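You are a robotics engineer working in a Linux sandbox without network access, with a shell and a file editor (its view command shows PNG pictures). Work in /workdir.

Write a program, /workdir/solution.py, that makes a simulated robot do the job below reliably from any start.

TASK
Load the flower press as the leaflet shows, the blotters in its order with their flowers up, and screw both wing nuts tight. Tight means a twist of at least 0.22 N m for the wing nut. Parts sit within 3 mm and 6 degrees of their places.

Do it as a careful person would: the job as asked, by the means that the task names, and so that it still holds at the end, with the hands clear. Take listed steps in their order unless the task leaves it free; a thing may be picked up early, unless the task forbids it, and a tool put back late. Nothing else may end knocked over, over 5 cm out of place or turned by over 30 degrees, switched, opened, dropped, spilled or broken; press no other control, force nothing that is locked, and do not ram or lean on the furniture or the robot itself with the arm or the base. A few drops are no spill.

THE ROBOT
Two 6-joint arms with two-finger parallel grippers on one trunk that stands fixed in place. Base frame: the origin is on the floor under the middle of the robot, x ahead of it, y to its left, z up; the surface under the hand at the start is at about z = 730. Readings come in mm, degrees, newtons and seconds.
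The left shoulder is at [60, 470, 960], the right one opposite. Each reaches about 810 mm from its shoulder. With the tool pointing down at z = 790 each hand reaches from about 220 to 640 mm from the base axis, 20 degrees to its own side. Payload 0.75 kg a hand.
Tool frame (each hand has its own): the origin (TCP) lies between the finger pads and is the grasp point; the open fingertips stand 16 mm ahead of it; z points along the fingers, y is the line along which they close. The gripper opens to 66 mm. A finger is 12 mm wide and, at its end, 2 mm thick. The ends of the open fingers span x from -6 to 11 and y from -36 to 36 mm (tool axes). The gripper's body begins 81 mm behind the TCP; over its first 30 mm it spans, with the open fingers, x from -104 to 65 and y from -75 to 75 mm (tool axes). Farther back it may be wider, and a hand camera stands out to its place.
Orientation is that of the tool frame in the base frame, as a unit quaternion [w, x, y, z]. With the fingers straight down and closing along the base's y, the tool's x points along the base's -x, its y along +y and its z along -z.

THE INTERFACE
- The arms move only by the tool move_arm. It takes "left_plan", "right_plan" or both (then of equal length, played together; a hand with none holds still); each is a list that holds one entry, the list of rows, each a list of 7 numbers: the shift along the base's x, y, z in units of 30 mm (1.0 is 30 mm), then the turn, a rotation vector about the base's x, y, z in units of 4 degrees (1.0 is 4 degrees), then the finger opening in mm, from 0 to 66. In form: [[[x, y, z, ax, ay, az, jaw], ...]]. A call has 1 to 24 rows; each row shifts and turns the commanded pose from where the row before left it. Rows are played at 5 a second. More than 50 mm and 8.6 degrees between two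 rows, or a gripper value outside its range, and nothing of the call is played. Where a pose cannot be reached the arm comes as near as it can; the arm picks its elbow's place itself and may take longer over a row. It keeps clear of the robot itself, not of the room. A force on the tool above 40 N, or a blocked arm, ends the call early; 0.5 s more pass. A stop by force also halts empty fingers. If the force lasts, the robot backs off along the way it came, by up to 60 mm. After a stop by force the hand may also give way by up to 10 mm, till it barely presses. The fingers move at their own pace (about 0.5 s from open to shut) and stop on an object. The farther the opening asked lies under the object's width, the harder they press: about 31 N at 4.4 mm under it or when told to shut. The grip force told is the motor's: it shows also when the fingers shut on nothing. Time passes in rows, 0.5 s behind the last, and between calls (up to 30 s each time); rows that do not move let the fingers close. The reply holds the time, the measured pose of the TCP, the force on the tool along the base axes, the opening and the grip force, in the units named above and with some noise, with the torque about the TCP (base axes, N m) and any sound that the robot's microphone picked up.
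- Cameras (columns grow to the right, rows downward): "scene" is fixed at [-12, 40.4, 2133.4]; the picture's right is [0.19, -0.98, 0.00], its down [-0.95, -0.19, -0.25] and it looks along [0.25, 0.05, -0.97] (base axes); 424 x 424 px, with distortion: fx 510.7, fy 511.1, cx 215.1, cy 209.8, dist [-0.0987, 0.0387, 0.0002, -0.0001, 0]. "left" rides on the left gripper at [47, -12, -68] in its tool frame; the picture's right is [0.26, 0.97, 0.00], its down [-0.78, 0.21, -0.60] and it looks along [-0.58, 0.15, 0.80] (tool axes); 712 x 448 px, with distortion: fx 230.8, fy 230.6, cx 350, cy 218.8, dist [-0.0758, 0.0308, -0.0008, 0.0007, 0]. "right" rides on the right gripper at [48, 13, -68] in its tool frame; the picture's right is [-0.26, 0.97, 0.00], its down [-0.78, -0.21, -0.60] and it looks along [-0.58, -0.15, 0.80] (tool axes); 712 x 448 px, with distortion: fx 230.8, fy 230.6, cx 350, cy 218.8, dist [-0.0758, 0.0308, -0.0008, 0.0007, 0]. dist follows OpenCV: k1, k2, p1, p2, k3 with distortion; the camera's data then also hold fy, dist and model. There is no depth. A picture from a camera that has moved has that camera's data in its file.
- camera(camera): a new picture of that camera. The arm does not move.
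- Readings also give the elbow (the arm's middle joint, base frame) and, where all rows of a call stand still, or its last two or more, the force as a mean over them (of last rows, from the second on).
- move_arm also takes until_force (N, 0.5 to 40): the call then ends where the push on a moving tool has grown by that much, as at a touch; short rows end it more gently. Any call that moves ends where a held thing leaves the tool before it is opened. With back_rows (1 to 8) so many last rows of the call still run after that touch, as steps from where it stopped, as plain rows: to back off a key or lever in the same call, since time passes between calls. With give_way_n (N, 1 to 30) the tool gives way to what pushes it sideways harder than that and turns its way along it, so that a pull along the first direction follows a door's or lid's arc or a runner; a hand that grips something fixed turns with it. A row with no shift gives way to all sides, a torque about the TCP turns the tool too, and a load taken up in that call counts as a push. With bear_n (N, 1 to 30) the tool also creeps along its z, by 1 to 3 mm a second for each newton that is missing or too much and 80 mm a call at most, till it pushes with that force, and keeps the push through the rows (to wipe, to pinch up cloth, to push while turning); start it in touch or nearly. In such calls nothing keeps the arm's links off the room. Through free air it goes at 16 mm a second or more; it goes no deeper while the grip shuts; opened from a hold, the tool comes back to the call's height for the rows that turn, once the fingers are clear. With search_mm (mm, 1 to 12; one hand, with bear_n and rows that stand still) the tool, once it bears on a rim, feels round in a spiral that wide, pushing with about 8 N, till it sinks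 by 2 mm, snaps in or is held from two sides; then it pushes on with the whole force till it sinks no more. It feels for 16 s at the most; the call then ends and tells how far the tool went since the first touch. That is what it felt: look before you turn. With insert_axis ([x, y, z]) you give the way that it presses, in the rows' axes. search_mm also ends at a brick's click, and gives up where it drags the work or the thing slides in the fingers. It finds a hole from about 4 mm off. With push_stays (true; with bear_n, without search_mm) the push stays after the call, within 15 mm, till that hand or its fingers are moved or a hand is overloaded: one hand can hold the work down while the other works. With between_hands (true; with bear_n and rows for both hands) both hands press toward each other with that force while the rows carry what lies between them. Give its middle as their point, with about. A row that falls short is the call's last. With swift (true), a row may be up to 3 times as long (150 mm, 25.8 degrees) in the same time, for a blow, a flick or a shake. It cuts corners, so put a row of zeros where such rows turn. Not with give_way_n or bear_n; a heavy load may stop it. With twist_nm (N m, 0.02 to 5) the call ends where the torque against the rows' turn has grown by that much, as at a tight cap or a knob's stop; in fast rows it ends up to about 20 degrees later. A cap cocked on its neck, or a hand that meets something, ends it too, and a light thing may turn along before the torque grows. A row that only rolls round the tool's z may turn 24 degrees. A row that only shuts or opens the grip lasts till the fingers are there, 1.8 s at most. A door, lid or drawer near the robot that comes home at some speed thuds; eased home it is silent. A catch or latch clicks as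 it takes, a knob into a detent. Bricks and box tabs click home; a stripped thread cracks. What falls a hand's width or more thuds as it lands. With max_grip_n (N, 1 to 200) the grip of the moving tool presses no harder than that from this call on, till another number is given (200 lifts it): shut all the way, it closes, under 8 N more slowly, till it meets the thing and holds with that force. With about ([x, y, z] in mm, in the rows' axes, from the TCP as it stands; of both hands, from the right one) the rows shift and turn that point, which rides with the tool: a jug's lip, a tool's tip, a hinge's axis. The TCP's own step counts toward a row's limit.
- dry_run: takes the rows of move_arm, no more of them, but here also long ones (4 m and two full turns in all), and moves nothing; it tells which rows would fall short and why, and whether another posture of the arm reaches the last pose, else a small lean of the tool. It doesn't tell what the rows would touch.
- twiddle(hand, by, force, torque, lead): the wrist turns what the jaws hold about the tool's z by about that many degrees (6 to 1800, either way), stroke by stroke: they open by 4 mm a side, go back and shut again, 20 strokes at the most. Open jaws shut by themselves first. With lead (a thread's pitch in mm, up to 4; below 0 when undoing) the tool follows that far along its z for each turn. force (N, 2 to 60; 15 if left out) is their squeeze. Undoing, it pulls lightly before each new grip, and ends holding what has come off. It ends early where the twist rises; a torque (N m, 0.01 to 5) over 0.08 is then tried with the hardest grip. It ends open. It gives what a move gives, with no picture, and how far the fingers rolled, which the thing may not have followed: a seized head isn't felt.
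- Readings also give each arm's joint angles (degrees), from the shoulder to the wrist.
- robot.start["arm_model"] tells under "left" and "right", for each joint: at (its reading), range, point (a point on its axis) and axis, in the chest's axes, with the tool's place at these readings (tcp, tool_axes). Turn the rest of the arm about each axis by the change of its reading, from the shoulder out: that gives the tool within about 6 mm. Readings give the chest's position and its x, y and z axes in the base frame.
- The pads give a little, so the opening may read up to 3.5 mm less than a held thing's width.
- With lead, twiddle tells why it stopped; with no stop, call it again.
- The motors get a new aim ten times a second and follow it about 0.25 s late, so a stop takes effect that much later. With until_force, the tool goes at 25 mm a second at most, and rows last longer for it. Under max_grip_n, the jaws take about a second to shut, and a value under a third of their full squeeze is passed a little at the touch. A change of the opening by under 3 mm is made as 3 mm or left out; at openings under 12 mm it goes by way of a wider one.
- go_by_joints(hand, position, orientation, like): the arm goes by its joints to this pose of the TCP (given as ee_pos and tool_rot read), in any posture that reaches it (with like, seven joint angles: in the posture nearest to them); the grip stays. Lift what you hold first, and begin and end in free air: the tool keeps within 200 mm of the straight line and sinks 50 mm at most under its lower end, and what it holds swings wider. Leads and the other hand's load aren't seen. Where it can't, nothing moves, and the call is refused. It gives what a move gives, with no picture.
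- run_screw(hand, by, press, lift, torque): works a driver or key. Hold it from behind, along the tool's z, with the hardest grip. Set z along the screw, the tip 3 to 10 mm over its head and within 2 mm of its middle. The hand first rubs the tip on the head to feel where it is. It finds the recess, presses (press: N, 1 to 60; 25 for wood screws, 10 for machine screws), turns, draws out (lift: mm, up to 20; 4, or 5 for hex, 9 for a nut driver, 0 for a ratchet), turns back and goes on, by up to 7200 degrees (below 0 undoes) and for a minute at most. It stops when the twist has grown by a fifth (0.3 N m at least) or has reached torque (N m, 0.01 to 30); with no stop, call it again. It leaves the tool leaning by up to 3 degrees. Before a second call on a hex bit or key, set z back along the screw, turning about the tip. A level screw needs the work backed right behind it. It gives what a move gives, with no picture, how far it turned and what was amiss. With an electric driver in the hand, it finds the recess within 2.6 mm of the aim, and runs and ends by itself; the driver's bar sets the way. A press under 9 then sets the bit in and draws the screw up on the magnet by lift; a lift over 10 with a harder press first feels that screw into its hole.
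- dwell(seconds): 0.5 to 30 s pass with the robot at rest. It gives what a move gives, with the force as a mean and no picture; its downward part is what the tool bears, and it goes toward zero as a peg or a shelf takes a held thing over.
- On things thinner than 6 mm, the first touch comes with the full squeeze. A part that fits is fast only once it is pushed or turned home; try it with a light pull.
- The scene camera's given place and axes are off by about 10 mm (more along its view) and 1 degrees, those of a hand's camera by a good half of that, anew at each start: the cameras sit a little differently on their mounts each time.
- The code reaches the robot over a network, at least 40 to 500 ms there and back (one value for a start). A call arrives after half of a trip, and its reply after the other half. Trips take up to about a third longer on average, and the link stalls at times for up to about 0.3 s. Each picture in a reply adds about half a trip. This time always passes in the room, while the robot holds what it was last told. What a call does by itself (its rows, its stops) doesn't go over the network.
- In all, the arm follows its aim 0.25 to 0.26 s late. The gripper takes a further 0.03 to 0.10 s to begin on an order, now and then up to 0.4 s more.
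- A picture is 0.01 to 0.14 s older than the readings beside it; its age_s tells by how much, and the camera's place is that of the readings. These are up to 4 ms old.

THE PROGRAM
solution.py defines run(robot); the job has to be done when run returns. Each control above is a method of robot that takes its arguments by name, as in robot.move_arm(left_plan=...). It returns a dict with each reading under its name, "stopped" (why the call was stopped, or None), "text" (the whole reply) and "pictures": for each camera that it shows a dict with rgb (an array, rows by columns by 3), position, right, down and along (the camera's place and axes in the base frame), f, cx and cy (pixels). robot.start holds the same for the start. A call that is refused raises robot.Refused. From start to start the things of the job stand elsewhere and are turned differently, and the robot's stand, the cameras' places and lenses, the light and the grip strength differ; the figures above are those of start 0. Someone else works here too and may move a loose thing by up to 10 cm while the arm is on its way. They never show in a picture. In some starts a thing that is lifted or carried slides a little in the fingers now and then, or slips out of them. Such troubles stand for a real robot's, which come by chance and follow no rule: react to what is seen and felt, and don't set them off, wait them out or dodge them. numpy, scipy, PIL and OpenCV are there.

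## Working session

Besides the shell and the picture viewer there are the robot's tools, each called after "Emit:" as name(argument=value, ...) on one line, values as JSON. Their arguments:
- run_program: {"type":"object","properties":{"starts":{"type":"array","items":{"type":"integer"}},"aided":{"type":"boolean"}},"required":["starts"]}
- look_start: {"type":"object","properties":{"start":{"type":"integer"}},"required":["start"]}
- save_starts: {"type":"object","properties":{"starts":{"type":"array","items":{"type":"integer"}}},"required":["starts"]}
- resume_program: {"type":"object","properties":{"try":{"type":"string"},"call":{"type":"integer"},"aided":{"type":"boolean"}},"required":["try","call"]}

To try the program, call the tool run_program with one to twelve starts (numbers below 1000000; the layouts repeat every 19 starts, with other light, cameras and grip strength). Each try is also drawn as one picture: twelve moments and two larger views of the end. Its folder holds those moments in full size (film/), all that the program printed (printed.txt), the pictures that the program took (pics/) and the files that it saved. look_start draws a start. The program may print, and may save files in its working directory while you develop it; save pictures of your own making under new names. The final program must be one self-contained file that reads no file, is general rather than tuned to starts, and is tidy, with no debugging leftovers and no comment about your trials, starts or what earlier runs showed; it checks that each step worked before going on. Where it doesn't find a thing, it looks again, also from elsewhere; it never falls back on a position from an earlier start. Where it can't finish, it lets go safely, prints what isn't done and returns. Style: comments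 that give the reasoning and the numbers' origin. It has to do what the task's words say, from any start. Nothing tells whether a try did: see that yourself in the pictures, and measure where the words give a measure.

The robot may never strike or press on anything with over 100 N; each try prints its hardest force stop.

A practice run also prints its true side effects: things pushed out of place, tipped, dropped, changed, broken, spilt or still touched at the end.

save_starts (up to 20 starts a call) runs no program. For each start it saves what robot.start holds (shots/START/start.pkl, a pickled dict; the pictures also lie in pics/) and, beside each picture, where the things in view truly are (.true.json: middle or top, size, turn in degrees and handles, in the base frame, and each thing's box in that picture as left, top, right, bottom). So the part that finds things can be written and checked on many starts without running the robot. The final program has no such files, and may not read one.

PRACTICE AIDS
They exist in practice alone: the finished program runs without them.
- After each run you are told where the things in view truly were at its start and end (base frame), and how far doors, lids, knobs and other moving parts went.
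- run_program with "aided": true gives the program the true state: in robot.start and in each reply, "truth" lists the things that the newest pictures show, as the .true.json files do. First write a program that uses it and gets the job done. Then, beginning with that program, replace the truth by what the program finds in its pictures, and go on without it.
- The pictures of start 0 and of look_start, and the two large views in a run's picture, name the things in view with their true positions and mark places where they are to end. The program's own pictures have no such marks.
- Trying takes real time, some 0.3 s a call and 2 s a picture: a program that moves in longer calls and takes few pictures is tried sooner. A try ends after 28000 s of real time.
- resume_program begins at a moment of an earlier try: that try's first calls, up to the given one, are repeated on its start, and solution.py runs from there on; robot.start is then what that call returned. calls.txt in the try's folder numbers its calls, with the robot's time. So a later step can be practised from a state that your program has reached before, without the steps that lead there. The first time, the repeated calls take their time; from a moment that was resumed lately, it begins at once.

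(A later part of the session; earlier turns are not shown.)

```bash
cd /workdir; cat src/50_parts.py src/52_overview.py src/55_leaflet.py
```

```text
# ---------------------------------------------------------------- the parts
# Their sizes were measured in the hand cameras' pictures.

SHEET_HALF = np.array([26.0, 90.0])
THICKNESS = {"card": 4.0, "white blotter": 3.4, "pink blotter": 3.4, "blue blotter": 3.4, "top board": 12.0}
ENDS = (1, -1)  # of the press: left and right
BOLT_Y = 76.0  # bolts and holes lie this far from the middle; 6 mm bolts in 8 mm holes
BOLT_TOP = 70.0
BASE_HALF = np.array([39.8, 104.7])
BASE_TOP = 17.5
BASE_SIDES = (4.0, 15.4)  # it stands on feet, and its top edges are rounded
NUT_MIDDLE = np.array([0, 0, 9.0])


def own_axes(T, cov):
    """A covariance given along a body's own axes, in the mat's."""
    return both_axes(T) @ cov @ both_axes(T).T


def covers(T, half, points):
    """Which points lie over a rectangle with this pose."""
    return (abs(apply(inv(T), points)[..., :2]) < half).all(-1)


def at_rim(place):
    return abs((abs(place[:2]) - MAT_HALF).max()) < 22


class Press(Body):
    """The base with its bolts and what is stacked on it. Origin on the mat under its middle, y along it."""

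    def __init__(self, T):
        super().__init__(T)
        self.top = BASE_TOP

    def edges(self, eye):
        return box_outline("solid", BASE_HALF, *BASE_SIDES, eye, 4)

    def see(self, views, reaches=(10, 5, 2)):
        refit(views, self, reaches, spread([3, 3, 0.05], [0.03, 0.03, 2]))

    def stack(self):
        return apply(self.T, box_corners(SHEET_HALF, 0, self.top))

    def bolt(self, end, height=BOLT_TOP):
        return apply(self.T, [0, end * BOLT_Y, height])

    def bolts(self, nuts=()):
        """As obstacles, with wing nuts at some of the ends."""
        boxes = {True: box_corners((18, 18), 0, BOLT_TOP + 15), False: box_corners((5, 5), 0, BOLT_TOP)}
        return [apply(self.T, boxes[end in nuts] + end * BOLT_Y * EY) for end in ENDS]

    def solids(self, nuts=()):
        return [apply(self.T, box_corners(BASE_HALF, 0, BASE_TOP)), self.stack(), *self.bolts(nuts)]


class Part(Body):
    """Something to put on the bolts. It is made of convex solids, and its holes are given by their lower ends."""

    kind = solids = holes = None
    in_hand = None  # its pose in the frame of the tool that holds it
    origin = grip = None  # its pose before it was taken, and how it was taken
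    threaded = False  # whether it has gone over the bolts
    sure_depth = 2.8  # below the bolts' ends; by then it is sure to be on them

    def extent(self):
        points = np.vstack(self.solids)
        return box(*np.transpose([points.min(0), points.max(0)]))

    def corners(self):
        return apply(self.T, self.extent())

    def height_over_bolts(self):
        return apply(self.T, self.holes)[:, 2].max() - BOLT_TOP


class Sheet(Part):
    """A card, a blotter or the top board. Origin in the middle of its underside, y along it."""

    holes = np.array([[0, -BOLT_Y, 0], [0, BOLT_Y, 0]])
    sure_depth = 4.0

    def __init__(self, kind, T):
        super().__init__(T)
        self.kind, self.thick = kind, THICKNESS[kind]
        self.solids = [box_corners(SHEET_HALF, 0, self.thick)]

    def edges(self, eye):
        on_green = self.in_hand is None and self.place[2] < BASE_TOP
        return box_outline("solid" if on_green else "any", SHEET_HALF, 0, self.thick, eye, 4)

    def see(self, views):
        refit(views, self, (10, 5, 3, 2), own_axes(self.T, spread([4, 4, 3], [0.5, 0.7, 3])))


class Washer(Part):
    """Origin in the middle of its underside; y along the bar that it lies on."""

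    kind = "washer"
    RADIUS, THICK = 11.0, 3.0
    solids = [cylinder(RADIUS, 0, THICK)]
    holes = np.zeros((1, 3))

    def edges(self, eye):
        """Its top face alone, amid the chamfers: the sides mirror what is round them."""
        kind, points, tangents, outward = circle("steel", 2.6 * EZ, 3.5, 12)
        return [circle("steel", 2.5 * EZ, 10.75, 40), (kind, points, tangents, -outward)]

    def see(self, views):
        refit(views, self, (10, 6, 3, 2), spread([4, 4, 0.3], 0.5))


class Nut(Part):
    """Origin in the middle of the hub's foot, z along the thread towards the wings, y from wing to wing."""

    kind = "wing nut"
    WING = [(5.6, 1.3), (10.7, 3.0), (17.6, 12.2), (17.1, 17.8), (15.6, 19.4), (13.0, 19.8), (10.9, 18.9), (5.7, 8.7)]
    holes = np.zeros((1, 3))

    def __init__(self, T):
        super().__init__(T)
        wings = [[[face, side * y, z] for y, z in self.WING for face in (-1.8, 1.8)] for side in (-1, 1)]
        self.solids = [cylinder(7, 0, 8.7), *np.array(wings)]
        self.seated = self.tight = False  # on its washer
        self.free_twists = [0.05]  # N m, as read while it turned freely; the first is what friction usually shows

    @property
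    def stands(self):
        return self.T[2, 2] > 0.97

    def edges(self, eye):
        return silhouette("brass", self.solids, eye, 1.5)

    def see(self, views):
        """Follow it in one view, which tells too little of its tilt."""
        refit(views, self, (6, 4, 3, 2), spread([3, 3, 0.3], [0.5, 0.5, 5]))

    def fit_resting(self, views, turn):
        """Fit it as resting on the mat or the table: a picture tells distance poorly, but the floor does."""
        for reaches in ((6, 4), (3,), (2,)):
            corners, sight = apply(self.T, np.vstack(self.solids)), self.place - views[-1].eye
            self.T = shifted(self.T, -(corners[:, 2] - floor_at(corners, -2)).min() * sight / sight[2])
            refit(views, self, reaches, spread([4, 4, 0.2], 0) + turn)


def nut_attitude(yaw, pitch, roll):
    """A nut with its wings towards yaw and raised by pitch: 0 on its side, 90 standing."""
    return rot(EZ * yaw) @ rot(EY * -pitch) @ rot(EX * roll) @ np.array([[0.0, 0, 1], [0, -1, 0], [1, 0, 0]])


def brass_patch(view, place):
    """The pixels of the patch of brass nearest a place, or None."""
    scale = view.focal[0] / norm(place - view.eye)  # pixels a millimetre
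    mask = cv2.morphologyEx(np.uint8(is_brass(view.smooth) | is_glint(view.smooth)), cv2.MORPH_OPEN, np.ones((3, 3)))
    _, labels, stats, centres = cv2.connectedComponentsWithStats(cv2.dilate(mask, np.ones((5, 5))))
    areas = stats[:, cv2.CC_STAT_AREA] / scale ** 2
    distances = np.linalg.norm(centres - view.project(place), axis=1) / scale
    distances[(areas < 100) | (areas > 1200)] = np.inf
    return np.argwhere((labels == distances.argmin()) & (mask > 0))[:, ::-1] if distances.min() < 25 else None


def recognise_nut(views, place):
    """The nut near a place, however it lies, from close views; None if there is none.

    On a flat top it stands, lies rolled by up to 16 degrees with one wing down, or is tipped by 25 degrees
    with both down; against an edge it may lean any way, even upside down. Attitudes are ranked by how
    their outline covers the brass, and the best are fitted.
    """
    patches = [(view, pixels) for view in views for pixels in [brass_patch(view, place)] if pixels is not None]
    if not patches:
        return None
    middle = np.mean([view.ground(pixels.mean(0), place[2]) for view, pixels in patches], 0)

    def overlap(nut):
        total = 0
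        for view, pixels in patches:
            drawn = np.zeros((200, 200), np.uint8)
            for solid in nut.solids:
                outline = view.project(apply(nut.T, solid)) - pixels.mean(0) + 100
                cv2.fillConvexPoly(drawn, cv2.convexHull(np.int32(outline.round())), 1)
            moments = cv2.moments(drawn)
            centre = np.array([moments["m10"], moments["m01"]]) / max(moments["m00"], 1)
            columns, rows = np.clip(np.round(pixels - pixels.mean(0) + centre), 0, 199).astype(int).T
            shared = drawn[rows, columns].sum()
            total += shared / (len(pixels) + moments["m00"] - shared)
        return total

    def best_of(leans, count, turn):
        nuts = [Nut(pose(R, middle - R @ NUT_MIDDLE)) for pitch, roll in leans
                for R in (nut_attitude(yaw, pitch, roll) for yaw in range(0, 180 if abs(pitch) == 90 else 360, 15))]
        nuts = sorted(nuts, key=overlap, reverse=True)[:count]
        for nut in nuts:
            nut.fit_resting(views, turn(nut))
        return max(nuts, key=lambda nut: nut.seen)

    # From above, a pitch looks much like a shift; so it is held to what can rest, where that is known.
    rolled = best_of([(0, -16), (0, 0), (0, 16)], 4, lambda nut: own_axes(nut.T, spread(0, [8, 1, 8])))
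    level = best_of([(-25, 0), (90, 0)], 3, lambda nut: spread(0, [0.5, 0.5, 8]))
    nut = max(rolled, level, key=lambda nut: nut.seen)
    recognise_nut.dbg=(rolled.seen,level.seen) #DEV
    if at_rim(middle) or nut.share < 0.65:
        leans = [*product((-70, -45, -20, 0, 20, 45, 70), (-20, 0, 20)), (-90, 0)]
        leaning = best_of(leans, 10, lambda nut: spread(0, 8))
        nut = leaning if leaning.share > nut.share + 0.08 else nut
    return nut if nut.share > 0.5 else None


def sheet_kind(colour_at):
    """Which sheet shows at a place, if any; colour_at gives the colours at points of the sheet's frame.

    Its print tells more than its paper, which bright light bleaches: red petals on the pink blotter,
    yellow ones on the blue, lavender on the white, a brown sprig on the top board and nothing on a card.
    """
    along = np.arange(-44, 45, 2.0)[:, None] * EY
    margins = np.array([colour_at(along + x * EX) for x in (-22, 22)])
    middle = np.array([colour_at(along + x * EX) for x in range(-14, 15, 2)])
    paper = np.median(margins, (0, 1))
    shade = (middle / (margins.min(0) + 1)).min(-1)  # print is darker than both margins; a shadow falls on one too
    sheet_kind.dbg=((shade < 0.8).any(0).mean(),paper) #DEV
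    if greenness(paper) > 0.12:
        return None
    if (shade < 0.8).any(0).mean() < 0.25:
        return "card" if blueness(paper) < 0.75 else None  # or else it is a blotter with its flowers down
    red, green, blue = middle.reshape(-1, 3)[shade.argsort(None)[:40]].mean(0)
    if green < 0.52 * red:
        return "pink blotter"
    if blue > 0.75 * red:
        return "white blotter"
    return "blue blotter" if blueness(paper) > 0.92 else "top board"


# ---------------------------------------------------------------- finding the parts

class Overview:
    """The mat and its surroundings from above at a millimetre a pixel, each spot from the view that shows it best."""

    HALF = MAT_HALF + [70, 60]

    def __init__(self, views):
        self.views = views
        self.points = level_grid(self.HALF, 1, LOW_THINGS)
        coarse = self.points[::4, ::4]
        quality = [np.full(coarse.shape[:2], 1e-9)]
        for view in views:
            sight = view.eye - coarse
            free = cv2.erode(np.uint8(view.shows(coarse)), np.ones((3, 3)))
            quality.append(free * sight[..., 2] / np.linalg.norm(sight, axis=-1) ** 3)
        source = np.argmax(quality, 0).repeat(4, 0).repeat(4, 1)[:len(self.points), :self.points.shape[1]]
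        self.rgb = np.zeros(self.points.shape, np.float32)
        for number, view in enumerate(views, 1):
            self.rgb[source == number] = view.sample(view.project(self.points[source == number]))
        on_mat = (abs(self.points[..., :2]) < MAT_HALF - 7).all(-1)
        self.things = np.uint8((greenness(self.rgb) < 0.12) & (self.rgb.max(-1) > 45) & on_mat)
        for contour in cv2.findContours(self.things, cv2.RETR_LIST, cv2.CHAIN_APPROX_SIMPLE)[0]:
            if cv2.contourArea(contour) < 300:  # bolt holes and print
                cv2.fillPoly(self.things, [contour], 1)
        # Taken: not seen to be bare mat. Flecks of paint don't count.
        self.taken = cv2.morphologyEx(np.uint8((greenness(self.rgb) < 0.12) & on_mat), cv2.MORPH_OPEN, np.ones((6, 6)))
        self.elbow_room = cv2.distanceTransform(np.uint8(on_mat & (self.taken == 0)), cv2.DIST_L2, 5)

    def at(self, image, points):
        index = np.clip(np.round(points[..., :2] + self.HALF), 0, 2 * self.HALF).astype(int)
        return image[index[..., 0], index[..., 1]]

    def peaks(self, score, least):
        """The places where a score is the highest for 18 mm around, the best first."""
        score = cv2.GaussianBlur(np.float32(score), (0, 0), 1)
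        found = (score == cv2.dilate(score, np.ones((37, 37)))) & (score > least)
        self.dbg = -np.sort(-score[found]) #DEV
        return self.points[found][np.argsort(-score[found])]

    def press(self, known):
        """The best fit at its known place or at a patch as large as the base; a stack makes its patch larger."""
        guesses = [Press(known.T)] if known else []
        wide = cv2.morphologyEx(self.things, cv2.MORPH_OPEN, cv2.getStructuringElement(cv2.MORPH_ELLIPSE, (61, 61)))
        count, labels = cv2.connectedComponents(wide)
        for label in range(1, count):
            middle, size, angle = cv2.minAreaRect(np.float32(self.points[labels == label][:, :2]))
            if (np.sort(size) > 2 * BASE_HALF - 15).all():
                T = pose(rot(EZ * wrap(angle + 90 * (size[0] > size[1]), 180)), [*middle, 0])
                guesses += [Press(shifted(T, shift)) for shift in (np.zeros(3), *(12 * ring(6)))]
        for press in guesses:
            press.see(self.views, (10, 8, 4, 2))
        return max((press for press in guesses if press.share > 0.4), key=lambda press: press.seen, default=None)

    def outlines(self, clear):
        """Poses of rectangles of a sheet's size that are filled and have an edge all round, the best first.

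        So a sheet is found even where it touches another.
        """
        shades = np.log(self.rgb + 20)
        step = (cv2.dilate(shades, np.ones((3, 3))) - cv2.erode(shades, np.ones((3, 3)))).max(-1)
        edge = cv2.dilate(np.minimum(step / 0.2, 1), np.ones((3, 3)))
        filled = self.things * clear
        rim = np.vstack([samples[1] for samples in box_outline("any", SHEET_HALF + 1, 0, 0, EZ, 6)])
        face = level_grid(SHEET_HALF - 6, 10, 0).reshape(-1, 3)
        middles = cv2.distanceTransform(filled, cv2.DIST_L2, 5) > 19
        score, yaws = np.zeros((2, *middles.shape))
        for yaw in range(-90, 90, 2):
            points = self.points[middles][:, None]
            fits = (self.at(edge, points + rim @ rot(EZ * -yaw)).mean(1)
                    * self.at(filled, points + face @ rot(EZ * -yaw)).mean(1) ** 2)
            yaws[middles] = np.where(fits > score[middles], yaw, yaws[middles])
            score[middles] = np.maximum(fits, score[middles])
        return [pose(rot(EZ * self.at(yaws, place)), place) for place in self.peaks(score, 0.68)]

    def sheets(self, clear):
        """They lie level, on their blocks or on the mat, unless one has fallen across something."""
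        found = []
        for T in self.outlines(clear):
            kind = sheet_kind(lambda points: self.at(self.rgb, apply(T, points)))
            if kind and not any(covers(sheet.T, SHEET_HALF, T[:3, 3]) for sheet in found):
                views = [view for view in self.views if view.shows(T[:3, 3])]
                sheet, tilted = Sheet(kind, T), Sheet(kind, T)
                refit(views, sheet, (8, 6, 4, 2), own_axes(T, spread([4, 4, 6], [0.1, 0.05, 3])))
                if sheet.share < 0.7:
                    refit(views, tilted, (20, 14, 10, 6, 4, 2), own_axes(T, spread([6, 6, 12], [8, 12, 4])))
                found.append(tilted if tilted.share > sheet.share + 0.12 else sheet)
                found[-1].dbg = sheet.share, tilted.share #DEV
        return [sheet for sheet in found if sheet.share > 0.3]

    def washers(self, clear):
        """Grey rings with something else around them."""
        steel = np.float32((greenness(self.rgb) < 0.12) & (blueness(self.rgb) > 0.75) & clear)
        radius = np.linalg.norm(level_grid((16, 16), 1, 0), axis=-1)
        face, around = (5 < radius) & (radius < 10), (13 < radius) & (radius < 16)
        found = []
        for place in self.peaks(cv2.filter2D(steel, -1, face / face.sum() - around / around.sum()), 0.6):
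            # Its bar sticks out at both sides.
            rim = self.at(self.things, place + 14 * ring(36)[:, None] + ring(36)[:, None] * [[0], [1], [2]])
            yaw = heading(rim.sum(1) @ ring(36)[np.arange(36) * 2 % 36]) / 2 - 90 if rim.any() else 0
            options = [Washer(pose(rot(EZ * yaw), [*place[:2], z])) for z in (BAR_TOP, floor_at(place))]
            for washer in options:
                washer.see(self.views)
            found.append(max(options, key=lambda washer: washer.seen))
        return [washer for washer in found if washer.share > 0.52]

    def brass(self, clear):
        """Places that may hold a nut, the likeliest first."""
        weight = np.clip(0.55 - blueness(self.rgb), 0, 0.2) * (self.rgb[..., 0] > self.rgb[..., 1])
        weight = (weight + 0.08 * is_glint(self.rgb)) * (self.rgb.max(-1) > 25) * clear
        # A nut stands out from what is round it; grain and sunlight on the table reach farther.
        weight = cv2.GaussianBlur(weight, (0, 0), 6) - 1.5 * cv2.GaussianBlur(weight, (0, 0), 18)
        places = self.peaks(weight, 0.008)[:5]
        note('   brass',self.dbg[:5]*100) #DEV
        return [np.r_[place[:2], floor_at(place) + 7] for place in places]


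# ---------------------------------------------------------------- the leaflet
# It leans back behind the mat. Its first two rows hold five panels each, and every panel draws the next
# part floating over the stack: base, card, blotter, card, blotter, card, blotter, card, top board, washers.

LEAFLET_MIDDLE = np.array([320.0, -20.0, 170.0])  # roughly; the search below reaches 250 mm to either side
LEAFLET_LEAN = 27.0
PANEL = np.array([81.0, 86.0])  # mm; places in a panel count rightward and downward from its corner
BLOTTER_PANELS = (3, 5, 7)
LEAFLET_STEP = 2.0  # mm a pixel


def panel_mask(numbers, middle, size):
    """An ellipse, slanted as the drawings are, in each of these panels."""
    mask = np.zeros(tuple((PANEL * [5, 2] / LEAFLET_STEP).astype(int)[::-1]), np.uint8)
    for number in numbers:
        corner = PANEL * [(number - 1) % 5, (number - 1) // 5]
        cv2.ellipse(mask, (tuple((corner + middle) / LEAFLET_STEP), tuple(np.divide(size, LEAFLET_STEP)), 14), 1, -1)
    return mask > 0


def read_leaflet(view):
    """The blotters' colours in the leaflet's order, or None if this view doesn't tell them clearly."""
    paper = cv2.blur(cv2.dilate(view.smooth, np.ones((31, 31))), (31, 31))
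    tint = view.smooth / (paper + 1)  # 1 on bare paper, in any light
    drawings = panel_mask(range(1, 11), (42, 53), (62, 24))
    blank = ~panel_mask(range(1, 11), (42, 53), (84, 50)) & ~panel_mask(range(1, 11), (70, 9), (40, 30))
    pattern = np.float32(drawings / drawings.sum() - blank / blank.sum())
    right, down = np.meshgrid(np.arange(-450, 450, LEAFLET_STEP), np.arange(-130, 130, LEAFLET_STEP))
    best = (-1.0,)
    for depth in range(-75, 76, 25):
        for yaw in range(-20, 21, 5):
            T = pose(rot(EZ * yaw) @ rot(EY * LEAFLET_LEAN), LEAFLET_MIDDLE + depth * EX)
            points = apply(T, np.stack([0 * right, -right, -down], -1))
            pixels = view.project(points)
            colours = view.sample(pixels, tint)
            colours[~view.inside(pixels) | is_dark(view.sample(pixels, paper))] = np.nan
            ink = np.clip(np.nan_to_num(1 - colours.min(-1)), 0, 0.5)
            _, score, _, (column, row) = cv2.minMaxLoc(cv2.matchTemplate(ink, pattern, cv2.TM_CCORR))
            if score > best[0]:
                best = score, colours[row:row + pattern.shape[0], column:column + pattern.shape[1]]
    red, green, blue = np.transpose([best[1][panel_mask([number], (45, 43), (46, 11))].mean(0)
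                                     for number in BLOTTER_PANELS])
    pinkness, blueish = red - 2 * green + blue, blue - red
    view.dbg=(best[0],pinkness,blueish,best[1]) #DEV
    pink_at, blue_at = pinkness.argmax(), blueish.argmax()
    pink_lead, blue_lead = (np.diff(np.sort(values))[-1] for values in (pinkness, blueish))
    if best[0] > 0.2 and pink_at != blue_at and pink_lead > 0.1 and blue_lead > 0.06:
        return [{pink_at: "pink", blue_at: "blue"}.get(k, "white") + " blotter" for k in range(3)]
    return None


def reading_pose(arm, eye):
    """The tool's pose with its camera level at eye and facing the leaflet, upside down: the fingers are above."""
    along = unit((LEAFLET_MIDDLE - eye) * [1, 1, 0])
    return pose(np.c_[np.cross(EZ, along), EZ, along], eye) @ inv(arm.calibration.mount)
```

```bash
cd /workdir; cat src/60_bench.py; cat dev/lib.py dev/harness.py dev/main.py dev/lg.sh
```

```text
# ---------------------------------------------------------------- getting about, looking round, taking hold

ATTEMPTS = 6


class Bench:
    """The two arms, and what is known of the things before them."""

    def __init__(self, robot):
        self.robot = robot
        mat = find_mat(View(robot.start["pictures"]["scene"]))
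        if mat is None:
            raise Trouble("the mat isn't in sight")
        self.arms = [Arm(robot, hand, inv(mat)) for hand in HANDS]
        self.press = self.overview = None
        self.press_home = None  # the press's pose at the start
        self.loose = []  # the sheets and washers that still lie about
        self.nut_places = []
        self.layers, self.washers, self.nuts = [], set(), {}  # what is on the bolts, the last two by the press's end
        self.attempt = 0  # at the present step; all but the first begin with a survey
        self.missed = []  # tool poses in which a part wasn't got hold of

    # ---- getting about

    def travel(self, arm, goal, jaw=None):
        """Go up, over everything on the mat, and straight down to a pose in free air."""
        start, end = aloft(arm.tool, arm.held), aloft(goal, arm.held)
        path = arm.line(arm.q, start) if start[2, 3] > arm.tool[2, 3] + 3 else [arm.q]
        if arm.adrift:
            arm.follow(path)
            arm.restate()
            path = [arm.q]
        for bow in range(0, 121, 30):
            over = arm.swing(path[-1], arm.joints_for(end), bow)
            if all(lowest(T, arm.held) > SAFE_Z - 8 and before_leaflet(T, OPEN) for T in map(arm.tool_at, over[::2])):
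                break
        down = arm.line(over[-1], goal) if end[2, 3] > goal[2, 3] else []
        arm.follow(path[1:] + over + down, jaw)

    def park(self, arm):
        """Up and out to its own end of the mat, clear of the other arm."""
        goal = pose(rot(EZ * -90 * arm.side) @ DOWN, [-40, arm.side * 420, 210])
        if norm(goal[:3, 3] - arm.tool[:3, 3]) > 40:
            self.travel(arm, goal)

    def work_with(self, arm):
        for other in self.arms:
            if other is not arm:
                self.park(other)

    # ---- looking round

    def survey_poses(self, arm):
        """Viewpoints over this arm's half of the mat; each attempt has its own, as glare and shade may hide a thing."""
        aside = min(self.attempt, 1) * 35 * rot(EZ * 120 * self.attempt) @ EY
        spots = ((-110, 200, 330, 0), (80, 200, 300, 0), (0, 280, 260, -90), (-110, 50, 270, -90))
        poses = [arm.viewpoint(aside + [x, y * arm.side, 0], distance, yaw * arm.side) for x, y, distance, yaw in spots]
        return [T for T in poses if T is not None]

    def survey(self):
        """Look over the whole mat. The first time, the same pictures calibrate the arms."""
        views = []
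        for arm in sorted(self.arms, key=lambda arm: arm.side * arm.tool[1, 3]):  # the one nearer the middle first
            self.work_with(arm)
            pictures = []
            for T in self.survey_poses(arm):
                self.travel(arm, T, OPEN)
                pictures.append(arm.still_snapshot())
            if arm.calibrated:
                views += [arm.look(picture) for picture in pictures]
                continue
            views += arm.calibrate(pictures + [self.robot.start["pictures"][arm.hand]])
            for other in self.arms:
                if not other.calibrated:
                    other.base = arm.base
        self.take_stock(views)

    def take_stock(self, views):
        press = Overview(views).press(self.press)
        if press is None:
            raise Trouble("the press isn't in sight")
        if self.press is None:
            self.press_home = press.T
        else:
            press.top = self.press.top
        self.press = press
        for view in views:
            for corners in [press.stack()] + (press.bolts(self.nuts) if self.nuts else []):
                view.add_screen(corners, press)
        overview = self.overview = Overview(views)
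        clear = ~covers(press.T, BASE_HALF + 3, overview.points)
        sheets = overview.sheets(clear)
        for sheet in sheets:
            clear &= ~covers(sheet.T, SHEET_HALF + 4, overview.points)
        self.loose = sheets + overview.washers(clear)
        self.nut_places = overview.brass(clear)
        note("stock", press.place[:2], [(p.kind[:2], *p.place.round().astype(int).tolist()) for p in self.loose], np.round(self.nut_places).tolist()) #DEV
        keep("survey", views, press, *self.loose) #DEV

    def look(self, arm):
        view = arm.look()
        if self.press.top > BASE_TOP:
            view.add_screen(self.press.stack())
        return view

    def see_press(self, view, glimpse=False):
        """Fit the press anew. In a glimpse from close by, too little of it may show for that."""
        before = self.press.T
        self.press.see([view])
        note("  press", self.press.place[:2], "%.1f" % heading(self.press.T[:3, 0]), self.press.seen, self.press.expected, view.locked) #DEV
        keep("press", [view], self.press) #DEV
        if self.press.seen < (15 if glimpse else 10) or self.press.share < 0.5:
            self.press.T = before
            if not glimpse:
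                raise Trouble("the press isn't where it was")

    def see_part(self, arm, part, glimpse=False):
        """Fit a loose part anew. In a glimpse from close by, the fingers and their shade may hide it."""
        view, before = self.look(arm), part.T
        part.see([view])
        note("  part", part.place, part.T[2, :2], part.seen, part.expected, view.locked) #DEV
        keep("part", [view], part) #DEV
        if part.expected < 20 or part.share < 0.5:
            part.T = before
            if part.expected >= 32 and not glimpse:  # over half of a nut or a washer is in view
                raise Trouble(f"the {part.kind} isn't where it was")

    def see_held(self, arm, glimpse=False):
        """Measure how the held part sits. Between the pads it can slide and pivot, at times a good way.

        A glimpse counts only if the part shows well, and can't fail: the robot itself reports a part that drops.
        """
        view = self.look(arm)
        part, tool, fits = arm.held, arm.tool, []
        to_part = lever(part.place - tool[:3, 3]) @ both_axes(tool)
        for scale, reaches in ((1, (4, 3, 2)), (2, (14, 8, 4, 2)), (4, (30, 20, 14, 8, 4, 2))):
            part.T = tool @ part.in_hand
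            refit([view], part, reaches, scale ** 2 * to_part @ spread([2, 0.6, 1], [1, 3, 0.7]) @ to_part.T)
            fits.append((part.share - 0.03 * scale, part.T))
            if part.share > 0.85:
                break
        share, T = max(fits, key=lambda found: found[0])
        part.T = T if share > (0.6 if glimpse else 0.35) else tool @ part.in_hand
        note("  held", gap(inv(tool) @ T, part.in_hand), "%.2f" % share, len(fits), part.expected, view.locked) #DEV
        keep("held", [view], part) #DEV
        if part.T is not T and not glimpse:
            raise Trouble(f"the {part.kind} isn't in the fingers as it was")
        part.in_hand = inv(tool) @ part.T
        return view

    def has_fallen_on(self, part, turns=(0,)):
        """Whether a part shows in its pose on the bolts after a mishap: one that slips out over them may drop on."""
        if not self.attempt:
            return False
        seat = part.T
        fit_from(part, (seat @ pose(rot(EZ * turn)) for turn in turns), lambda: part.see(self.overview.views), 0.7)
        note("  fallen on?", part.kind, part.place - seat[:3, 3], part.seen, part.expected) #DEV
        return part.share > 0.45 and norm(part.place - seat[:3, 3]) < 3.5

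    def obstacles(self, but=None, leeway=0):
        """The press, and the loose things but one, these taken smaller all round by a leeway."""
        nuts = [place + box_corners((18 - 2 * leeway,) * 2, -7, 13) for place in self.nut_places[:2 - len(self.nuts)]
                if but is None or norm((place - but.place)[:2]) > 20]
        parts = [apply(part.T, part.extent() - leeway * np.sign(part.extent()) * [1, 1, 0])
                 for part in self.loose if part is not but]
        return self.press.solids(self.nuts) + parts + nuts

    # ---- taking hold and letting go

    def misgiving(self, T):
        """A price on a grip like one that has missed, so that another is tried."""
        return 30 * sum(norm(step[:3]) < 10 and norm(step[3:]) < 20 for step in (gap(T, other) for other in self.missed))

    def pick(self, arm, part, grip):
        """Take a part, looking at it again and again on the way down, and lift it."""
        self.missed.append(grip.on(part))
        self.work_with(arm)
        self.travel(arm, aloft(grip.on(part)), grip.opening)
        arm.restate()
        for height in (22, 0):
            self.see_part(arm, part)
            goal = shifted(grip.on(part), height * EZ)
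            arm.move(goal, speed=25 if height else 12)
            arm.settle(goal, (1.5, 1.5, 3 if height else 1.5, 1.2, 1.2, 2))
        if goal[2, 3] > (part.T @ grip.T)[2, 3] + 1:  # it lies so low that the fingertips have to touch the floor
            arm.dip(arm.tool[2, 3] - goal[2, 3] + 2.5)
        self.see_part(arm, part, glimpse=True)
        note("  at grip", gap(inv(part.T) @ arm.tool, inv(part.T) @ grip.on(part))) #DEV
        arm.grip(0, grip.squeeze)
        note("  opening", arm.opening) #DEV
        if not grip.width - 4 < arm.opening < grip.width + 3:
            arm.grip(grip.opening)
            raise Trouble(f"the fingers missed the {part.kind}")
        self.missed.pop()
        # The fingers have drawn it into their middle.
        arm.held, part.origin, part.grip = part, part.T, grip
        part.in_hand = inv(arm.tool) @ part.T
        part.in_hand[1, 3] -= (inv(arm.tool) @ grip.on(part))[1, 3]
        arm.move(shifted(arm.tool, 12 * EZ), aloft(arm.tool, part), speed=25)
        self.see_held(arm, glimpse=True)

    def release(self, arm):
        """Open, back off along the fingers and rise."""
        arm.grip(arm.held.grip.opening)
        part, arm.held = arm.held, None
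        part.in_hand = None
        back = shifted(arm.tool, 6 * EZ - 20 * arm.tool[:3, 2])
        arm.move(back, speed=12)
        arm.move(aloft(arm.tool))

    def set_down(self, arm, place):
        """Put the held part down in a pose, pressing it on lightly so that it doesn't fall."""
        part = arm.held
        self.travel(arm, shifted(place @ inv(part.in_hand), 15 * EZ))
        self.see_held(arm, glimpse=True)
        goal = tips_over(place @ inv(part.in_hand), arm.opening, floor_at(place[:3, 3]))
        arm.settle(arm.above(goal, 4), (2, 2, 1.5, 2, 2, 4))
        arm.dip(arm.tool[2, 3] - goal[2, 3] + 1.5)
        keep("down", [self.look(arm)], part) #DEV
        self.release(arm)

    def thread(self, arm, seat, tolerance, push_on):
        """Bring the held part's holes over the bolts; seat(height) is its pose there.

        There is a millimetre of play, and moves land as far off. So the hand hovers,
        corrects, and dips; if the part then sits on the bolts' ends, it rises and tries again, a little
        to either side along the fingers' width, which the camera tells least well.
        """
        part = arm.held

        def hover(nudge):
            goal = seat(BOLT_TOP - 0.7) @ inv(part.in_hand)
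            goal = shifted(goal, nudge * unit(goal[:3, 0] * [1, 1, 0]))
            arm.settle(arm.above(goal, 5), tolerance, seat(BOLT_TOP)[:3, 3], 12, dipping=True)

        for nudge in (0, 0, 0.8, -0.8, 0, 1.6, -1.6, 0):
            hover(nudge)
            self.see_held(arm)
            hover(nudge)
            part.T = arm.tool @ part.in_hand
            note("  hover", (apply(part.T, part.holes) - apply(seat(BOLT_TOP), part.holes)).ravel()) #DEV
            for _ in range(2):
                arm.dip(part.height_over_bolts() + 3)
                self.see_held(arm)
                note("  down", (apply(part.T, part.holes) - apply(seat(BOLT_TOP), part.holes)).ravel()) #DEV
                if part.height_over_bolts() < 1:
                    break
            if part.height_over_bolts() < -1:
                push_on()
                self.see_held(arm)
                note("  pushed", (apply(part.T, part.holes) - apply(seat(BOLT_TOP), part.holes)).ravel()) #DEV
                if part.height_over_bolts() < -part.sure_depth:
                    part.threaded = True
                    return
            arm.dip(min(part.height_over_bolts(), 0) - 5)
            self.see_press(self.see_held(arm), glimpse=True)
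        raise Trouble(f"the {part.kind} doesn't go over the bolts")

    def free_hands(self):
        """Put back what a hand still holds, unless it is on the bolts already, and rise."""
        for arm in self.arms:
            if arm.held:
                arm.grip(arm.jaw)
                if arm.opening > 3 and not arm.held.threaded:
                    try:
                        self.set_down(arm, arm.held.origin)
                    except Trouble as trouble:
                        print(f"Putting a part back: {trouble}.")
            if arm.held:
                self.release(arm)
            elif arm.jaw < 10:
                arm.grip(50)
            self.travel(arm, aloft(arm.tool))

    def persist(self, step, *details):
        """Try a step till it works; after a mishap, free the hands and look at everything afresh."""
        for self.attempt in range(ATTEMPTS):
            try:
                if self.attempt or self.press is None:
                    self.free_hands()
                    self.survey()
                return step(self, *details)
            except Trouble as trouble:
                note("TROUBLE", trouble) #DEV
                if self.attempt == ATTEMPTS - 1:
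                    raise


class Grip:
    """A way to take a part: the tool's pose in its frame, how wide to open, what to expect, and how hard to press."""

    def __init__(self, T, opening, width, squeeze=31):
        self.T, self.opening, self.width, self.squeeze = T, opening, width, squeeze

    def on(self, part):
        return tips_over(part.T @ self.T, self.opening, floor_at(part.place, 5))


import sys,json,glob,pickle,time,os
for _f in sorted(glob.glob('/workdir/src/*.py')): exec(compile(open(_f).read(),_f,'exec'))
np.set_printoptions(suppress=True,linewidth=200,precision=2)
def loadpic(f):
    p=json.load(open(f.replace('.png','.json')));p['rgb']=cv2.imread(f)[:,:,::-1].copy();return p
def load(f): return View(loadpic(f))
def shot(i): return pickle.load(open(f'/workdir/shots/{i}/start.pkl','rb'))
def truth(i,cam='scene'): return json.load(open(glob.glob(f'/workdir/shots/{i}/pics/*{cam}*.true.json')[0]))['things']
def draw(view,bodies,scale=2,reach=3):
    im=cv2.resize((255*np.clip(view.rgb[:,:,::-1]/255.,0,1)**.8).astype(np.uint8),None,fx=scale,fy=scale,interpolation=cv2.INTER_CUBIC)
    def dot(u,c): cv2.circle(im,tuple(((u+.5)*scale-.5).round().astype(int).tolist()),1,c,-1)
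    for b in bodies:
        E=b.edges(apply(inv(b.T),view.eye))
        if not E: continue
        P=apply(b.T,np.vstack([e[1] for e in E]));P=P[view.shows(P,b)]
        for u in view.project(P): dot(u,(0,0,255))
        (pts,px,n),_=match_edges(view,b,reach)
        if len(pts):
            e=abs(((view.project(apply(b.T,pts))-px)*n).sum(1))
            for u in view.project(apply(b.T,pts))[e<1]: dot(u,(255,255,0))
    return im
def crop(v,P,w=22,N=330,marks=None):
    c=v.T[:3,3];z=unit(P-c);x=unit(np.cross(z,EZ));y=np.cross(z,x)
    g=(np.arange(N)+.5)/N*2*w-w
    W=P+x*g[None,:,None]+y*g[:,None,None]
    im=cv2.remap(np.clip(v.rgb[:,:,::-1],0,255).astype(np.uint8),v.project(W).astype(np.float32),None,cv2.INTER_CUBIC)
    if marks is not None:
        for m in marks:
            d=m-c;d=d/(d@z)*norm(P-c);cv2.circle(im,(int((d@x+w)/2/w*N),int((d@y+w)/2/w*N)),1,(0,0,255),-1)
    return im
def sheet(ims,cols,fn):
    ims=list(ims)
    while len(ims)%cols: ims.append(np.zeros_like(ims[0]))
    cv2.imwrite(fn,np.vstack([np.hstack(ims[r:r+cols]) for r in range(0,len(ims),cols)]))
exec(open('/workdir/dev/harness.py').read())
class Friction: pass
class Replay:
    """Plays back a logged try; tolerant of a different number of moves between pictures."""
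    class Refused(Exception): pass
    def __init__(s,d,at=0):
        D=pickle.load(open(d+'/log.pkl','rb'));s.start=D['start'];s.log=D['log'];s.i=at;s.last=s.start;s.n=at
        s.files=[f for f in sorted(glob.glob(d+'/pics/*.png'),key=lambda f:int(os.path.basename(f).split('_')[0])) if not os.path.basename(f).startswith('000_')]
        cams=[i for i,e in enumerate(s.log) if e[0]=='camera'];s.files=dict(zip(cams,s.files[-len(cams):] if cams else []))
    def picture(s,i):
        c=s.log[i][1]['camera'];p=dict(s.log[i][2]['pictures'][c]);p['rgb']=cv2.imread(s.files[i])[:,:,::-1].copy();return p
    def camera(s,camera):
        while s.log[s.i][0]!='camera': s.i+=1
        assert s.log[s.i][1]['camera']==camera,(s.i,camera);s.i+=1;s.n=s.i
        return {'pictures':{camera:s.picture(s.i-1)}}
    def __getattr__(s,name):
        if name.startswith('__'): raise AttributeError(name)
        def call(**k):
            if s.i<len(s.log) and s.log[s.i][0]!='camera': s.last=s.log[s.i][2];s.i+=1;s.n=s.i
            return s.last
        return call
def looks(d,arms=None,R=None,first=0):
    """yield (call number, arm, view) for each hand picture of a try, calibrating as the program does"""
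    R=R or Replay(d)
    if arms is None: arms=load_state(d+'/s00_begin.pkl',R).arms
    arms={a.hand:a for a in arms}
    for i,(name,k,r) in enumerate(R.log):
        if name!='camera':
            if isinstance(r,dict) and 'left_opening' in r:
                for a in arms.values(): a.read(r)
        elif k['camera'] in arms and i>=first:
            a=arms[k['camera']];yield i+1,a,R.picture(i)
def show(v,b,w=26,N=300,at=None,label='',dots=True):
    E=b.edges(apply(inv(b.T),v.eye));P=apply(b.T,np.vstack([e[1] for e in E]))
    im=crop(v,apply(b.T,[0,0,10 if getattr(b,'kind','')=='wing nut' else 0]) if at is None else at,w,N,P if dots else None)
    cv2.putText(im,label,(4,14),0,.5,(255,255,255),1);return im
def kept(d):
    """[(call, name, views, bodies)] of a try, built lazily"""
    return pickle.load(open('/workdir/runs/%s/kept.pkl'%d,'rb'))
_PF={}
def picfile(d,n):
    if d not in _PF:
        log=pickle.load(open('/workdir/runs/%s/log.pkl'%d,'rb'))['log']
        first=int(open('/workdir/runs/%s/out.txt'%d).readline().split()[0])
        cams=[i+1+first for i,e in enumerate(log) if e[0]=='camera']
        fs=sorted(glob.glob('/workdir/runs/%s/pics/*.png'%d),key=lambda f:int(os.path.basename(f).split('_')[0]))
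        _PF[d]=dict(zip(cams,fs[-len(cams):]))
    return _PF[d][n]
def revive(d,e):
    n,name,vs,bs=e;bodies=[];views=[]
    for t,k,T,held in bs:
        b=Sheet(k,T) if t=='Sheet' else globals()[t](T)
        if held: b.in_hand=np.eye(4)
        bodies.append(b)
    for vn,T,sc in vs:
        if vn==0: continue
        v=load(picfile(d,vn));v.T=T;v.screens=[(None if o is None else bodies[o],a,t) for o,a,t in sc];views.append(v)
    return views,bodies
def kshow(d,ns,w=26,N=250,cols=5,dots=True,fn='/workdir/tmp/a.png'):
    ims=[]
    for e in kept(d):
        if e[0] in ns:
            vs,bs=revive(d,e)
            for v in vs:
                if not bs: continue
                b=bs[0];at=apply(b.T,[0,0,10 if getattr(b,'kind','')=='wing nut' else 0])
                im=crop(v,at,w,N)
                if dots:
                    c=v.eye;z=unit(at-c);x=unit(np.cross(z,EZ));y=np.cross(z,x)
                    E=b.edges(apply(inv(b.T),v.eye));P=apply(b.T,np.vstack([q[1] for q in E]));vis=v.shows(P,b)
                    (pts,px,nn),_=match_edges(v,b,2);good=apply(b.T,pts[abs(((v.project(apply(b.T,pts))-px)*nn).sum(1))<1]) if len(pts) else []
                    for Q,col in ((P[~vis],(128,128,128)),(P[vis],(0,0,255)),(good,(255,255,0))):
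                        for m in Q:
                            dd=m-c;dd=dd/(dd@z)*norm(at-c);cv2.circle(im,(int((dd@x+w)/2/w*N),int((dd@y+w)/2/w*N)),1,col,-1)
                cv2.putText(im,'%d %s'%(e[0],e[1]),(4,14),0,.5,(255,255,255),1);ims.append(im)
    sheet(ims,cols,fn)
def joint_log(d):
    """per arm: list of dict(n, aims (rows x 6), q0, q, F, T, stopped, opening)"""
    D=pickle.load(open('/workdir/runs/%s/log.pkl'%d,'rb'));st=D['start'];out={}
    for h in HANDS:
        ch=Chain(st,h);cmd=pose(DOWN,st[h+'_ee_pos']);L=out[h]=[]
        def rd(r):
            q=np.array(r[h+'_joint angles'],float)[ch.used];T,J=ch.forward(q);J=J[:3]
            return q+J.T@np.linalg.solve(J@J.T+4*np.eye(3),r[h+'_ee_pos']-T[:3,3])
        q=rd(st);ok=False
        for n,(name,k,r) in enumerate(D['log'],1):
            if name=='go_by_joints' and k['hand']==h:
                cmd=pose(from_quaternion(k['orientation']),k['position']);ok=True;aims=[ch.inverse(cmd)]
            elif name=='move_arm' and h+'_plan' in k:
                aims=[];prev=ch.inverse(cmd)
                for row in k[h+'_plan'][0]:
                    cmd=moved(cmd,np.r_[np.array(row[:3])*30,np.array(row[3:6])*4]);aims.append(cmd)
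                aims=[prev]+[ch.inverse(c) for c in aims[-3:]]
            else: continue
            q1=rd(r)
            L.append(dict(n=n,name=name,aims=np.array(aims),rows=len(k.get(h+'_plan',[[]])[0]),q0=q,q=q1,F=np.array(r[h+'_contact_force']),Tq=np.array(r[h+'_ft_torque']),ok=ok and not r['stopped'],opening=r[h+'_opening'],ch=ch));q=q1
            if r['stopped']: cmd=ch.forward(q)[0];ok=False
    return out


# ======== dev harness (not part of the final program)
import pickle as _pk, time as _tm, traceback as _tb, io as _io
np.set_printoptions(suppress=True,linewidth=200,precision=2)
class Proxy:
    def __init__(s,robot,n=0):
        s.r=robot;s.start=robot.start;s.Refused=robot.Refused;s.log=[];s.n=n;s.truth=robot.start.get('truth');s.t=0
    def __getattr__(s,name):
        if name.startswith('__'): raise AttributeError(name)
        f=getattr(s.r,name)
        def call(**k):
            r=f(**k);s.n+=1
            if isinstance(r,dict):
                s.t=r.get('time',s.t)
                for c,p in (r.get('pictures') or {}).items(): p['n']=s.n;p['cam']=c
                if r.get('truth'): s.truth=r['truth']
                s.log.append((name,k,{a:({c:{x:y for x,y in p.items() if x!='rgb'} for c,p in b.items()} if a=='pictures' else b) for a,b in r.items()}))
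                extra=[l for l in r.get('text','').split('\n') if l and not l.startswith(('left_','right_','time:','chest')) and 'joints allow' not in l]
                if extra and name!='camera' and name!='dry_run': print('  [%d %s] %s'%(s.n,name,' | '.join(extra)[:400]))
            else: s.log.append((name,k,r))
            return r
        return call
    def save(s):
        _pk.dump(dict(start={k:v for k,v in s.start.items()},log=s.log),open('log.pkl','wb'))
class _P(_pk.Pickler):
    def persistent_id(s,o):
        if isinstance(o,Proxy): return 'robot'
        if isinstance(o,type) and globals().get(o.__name__) is o: return 'cls:'+o.__name__
        for n in ('RIM','GRID'):
            if o is globals()[n]: return 'cls:'+n
def dump_state(o,fn):
    with open(fn,'wb') as f: _P(f).dump(o)
def load_state(fn,robot):
    class U(_pk.Unpickler):
        def persistent_load(s,p): return robot if p=='robot' else globals()[p[4:]]
    return U(open(fn,'rb')).load()
_OUT=[None,None]
def note(*a):
    if _OUT[0] is None: return print(*a)
    print('%d'%_OUT[1].n,*a,file=_OUT[0],flush=True)


# ======== dev runner
import sys as _sys, copy as _copy, os as _os
_KEPT=[]
_vinit=View.__init__
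def _vi(s,picture):
    _vinit(s,picture);s.n=picture.get('n',0);s.cam=picture.get('cam')
View.__init__=_vi
def keep(name,views,*bodies):
    _KEPT.append((_OUT[1].n,name,[(v.n,v.T.copy(),[(bodies.index(o) if any(o is b for b in bodies) else None,n,t) for o,n,t in v.screens]) for v in views],
                  [(type(b).__name__,getattr(b,'kind',None),b.T.copy(),getattr(b,'in_hand',None) is not None) for b in bodies]))
_persist=Bench.persist
_STEP=[0]
def _p(bench,step,*details):
    R=_OUT[1];note('=====',_STEP[0],step.__name__,details,'t=%.0f'%R.t)
    out=_persist(bench,step,*details);_STEP[0]+=1
    ov=bench.overview;light=Overview.__new__(Overview);light.elbow_room=ov.elbow_room.astype(np.float16);bench.overview=light
    if step is read_order: bench._order=out
    bench._next=_STEP[0];bench._n=R.n
    dump_state(bench,'s%02d.pkl'%_STEP[0]);bench.overview=ov
    return out
Bench.persist=_p
_run=run
def _resumed(robot,fn):
    bench=load_state(fn,robot);robot.n=bench._n;_STEP[0]=bench._next
    try:
        for step in plan_steps(bench._order)[bench._next-1:globals().get('LAST_STEP')]: bench.persist(*step[1:])
    except Trouble as t: print('Stopped because',t)
    if 'afterwards' in globals(): afterwards(bench)
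    bench.free_hands()
    for arm in bench.arms: bench.park(arm)
def run(robot):
    robot=Proxy(robot);_OUT[:]=[open('out.txt','w'),robot];so=_sys.stdout;_sys.stdout=_OUT[0];t0=_tm.process_time()
    try:
        if 'RESUME' in globals(): _resumed(robot,RESUME)
        else: _run(robot)
    except Exception: _tb.print_exc(file=_OUT[0])
    note('END t=%.0f cpu=%.0f'%(robot.t,_tm.process_time()-t0))
    robot.save();_pk.dump(_KEPT,open('kept.pkl','wb'));_sys.stdout=so;_OUT[0].close()
    L=open('out.txt').read().split('\n')
    print(' / '.join(l[:70] for l in L if 'TROUBLE' in l or l.startswith('Stopped') or 'Error' in l or ' END ' in l)[:500])
#!/bin/bash
# lg.sh run_dir from to [grep -v pattern]
awk -v a=$2 -v b=$3 '{n=$1; if($1 ~ /^\[/){n=substr($1,2)}; if(n+0>=a && n+0<=b) print}' runs/$1/out.txt | sed 's/  */ /g; s/np.float64//g; s/array//g; s/, dtype=float32//g' | grep -v "${4:-^$}" | cut -c1-${5:-170}
```

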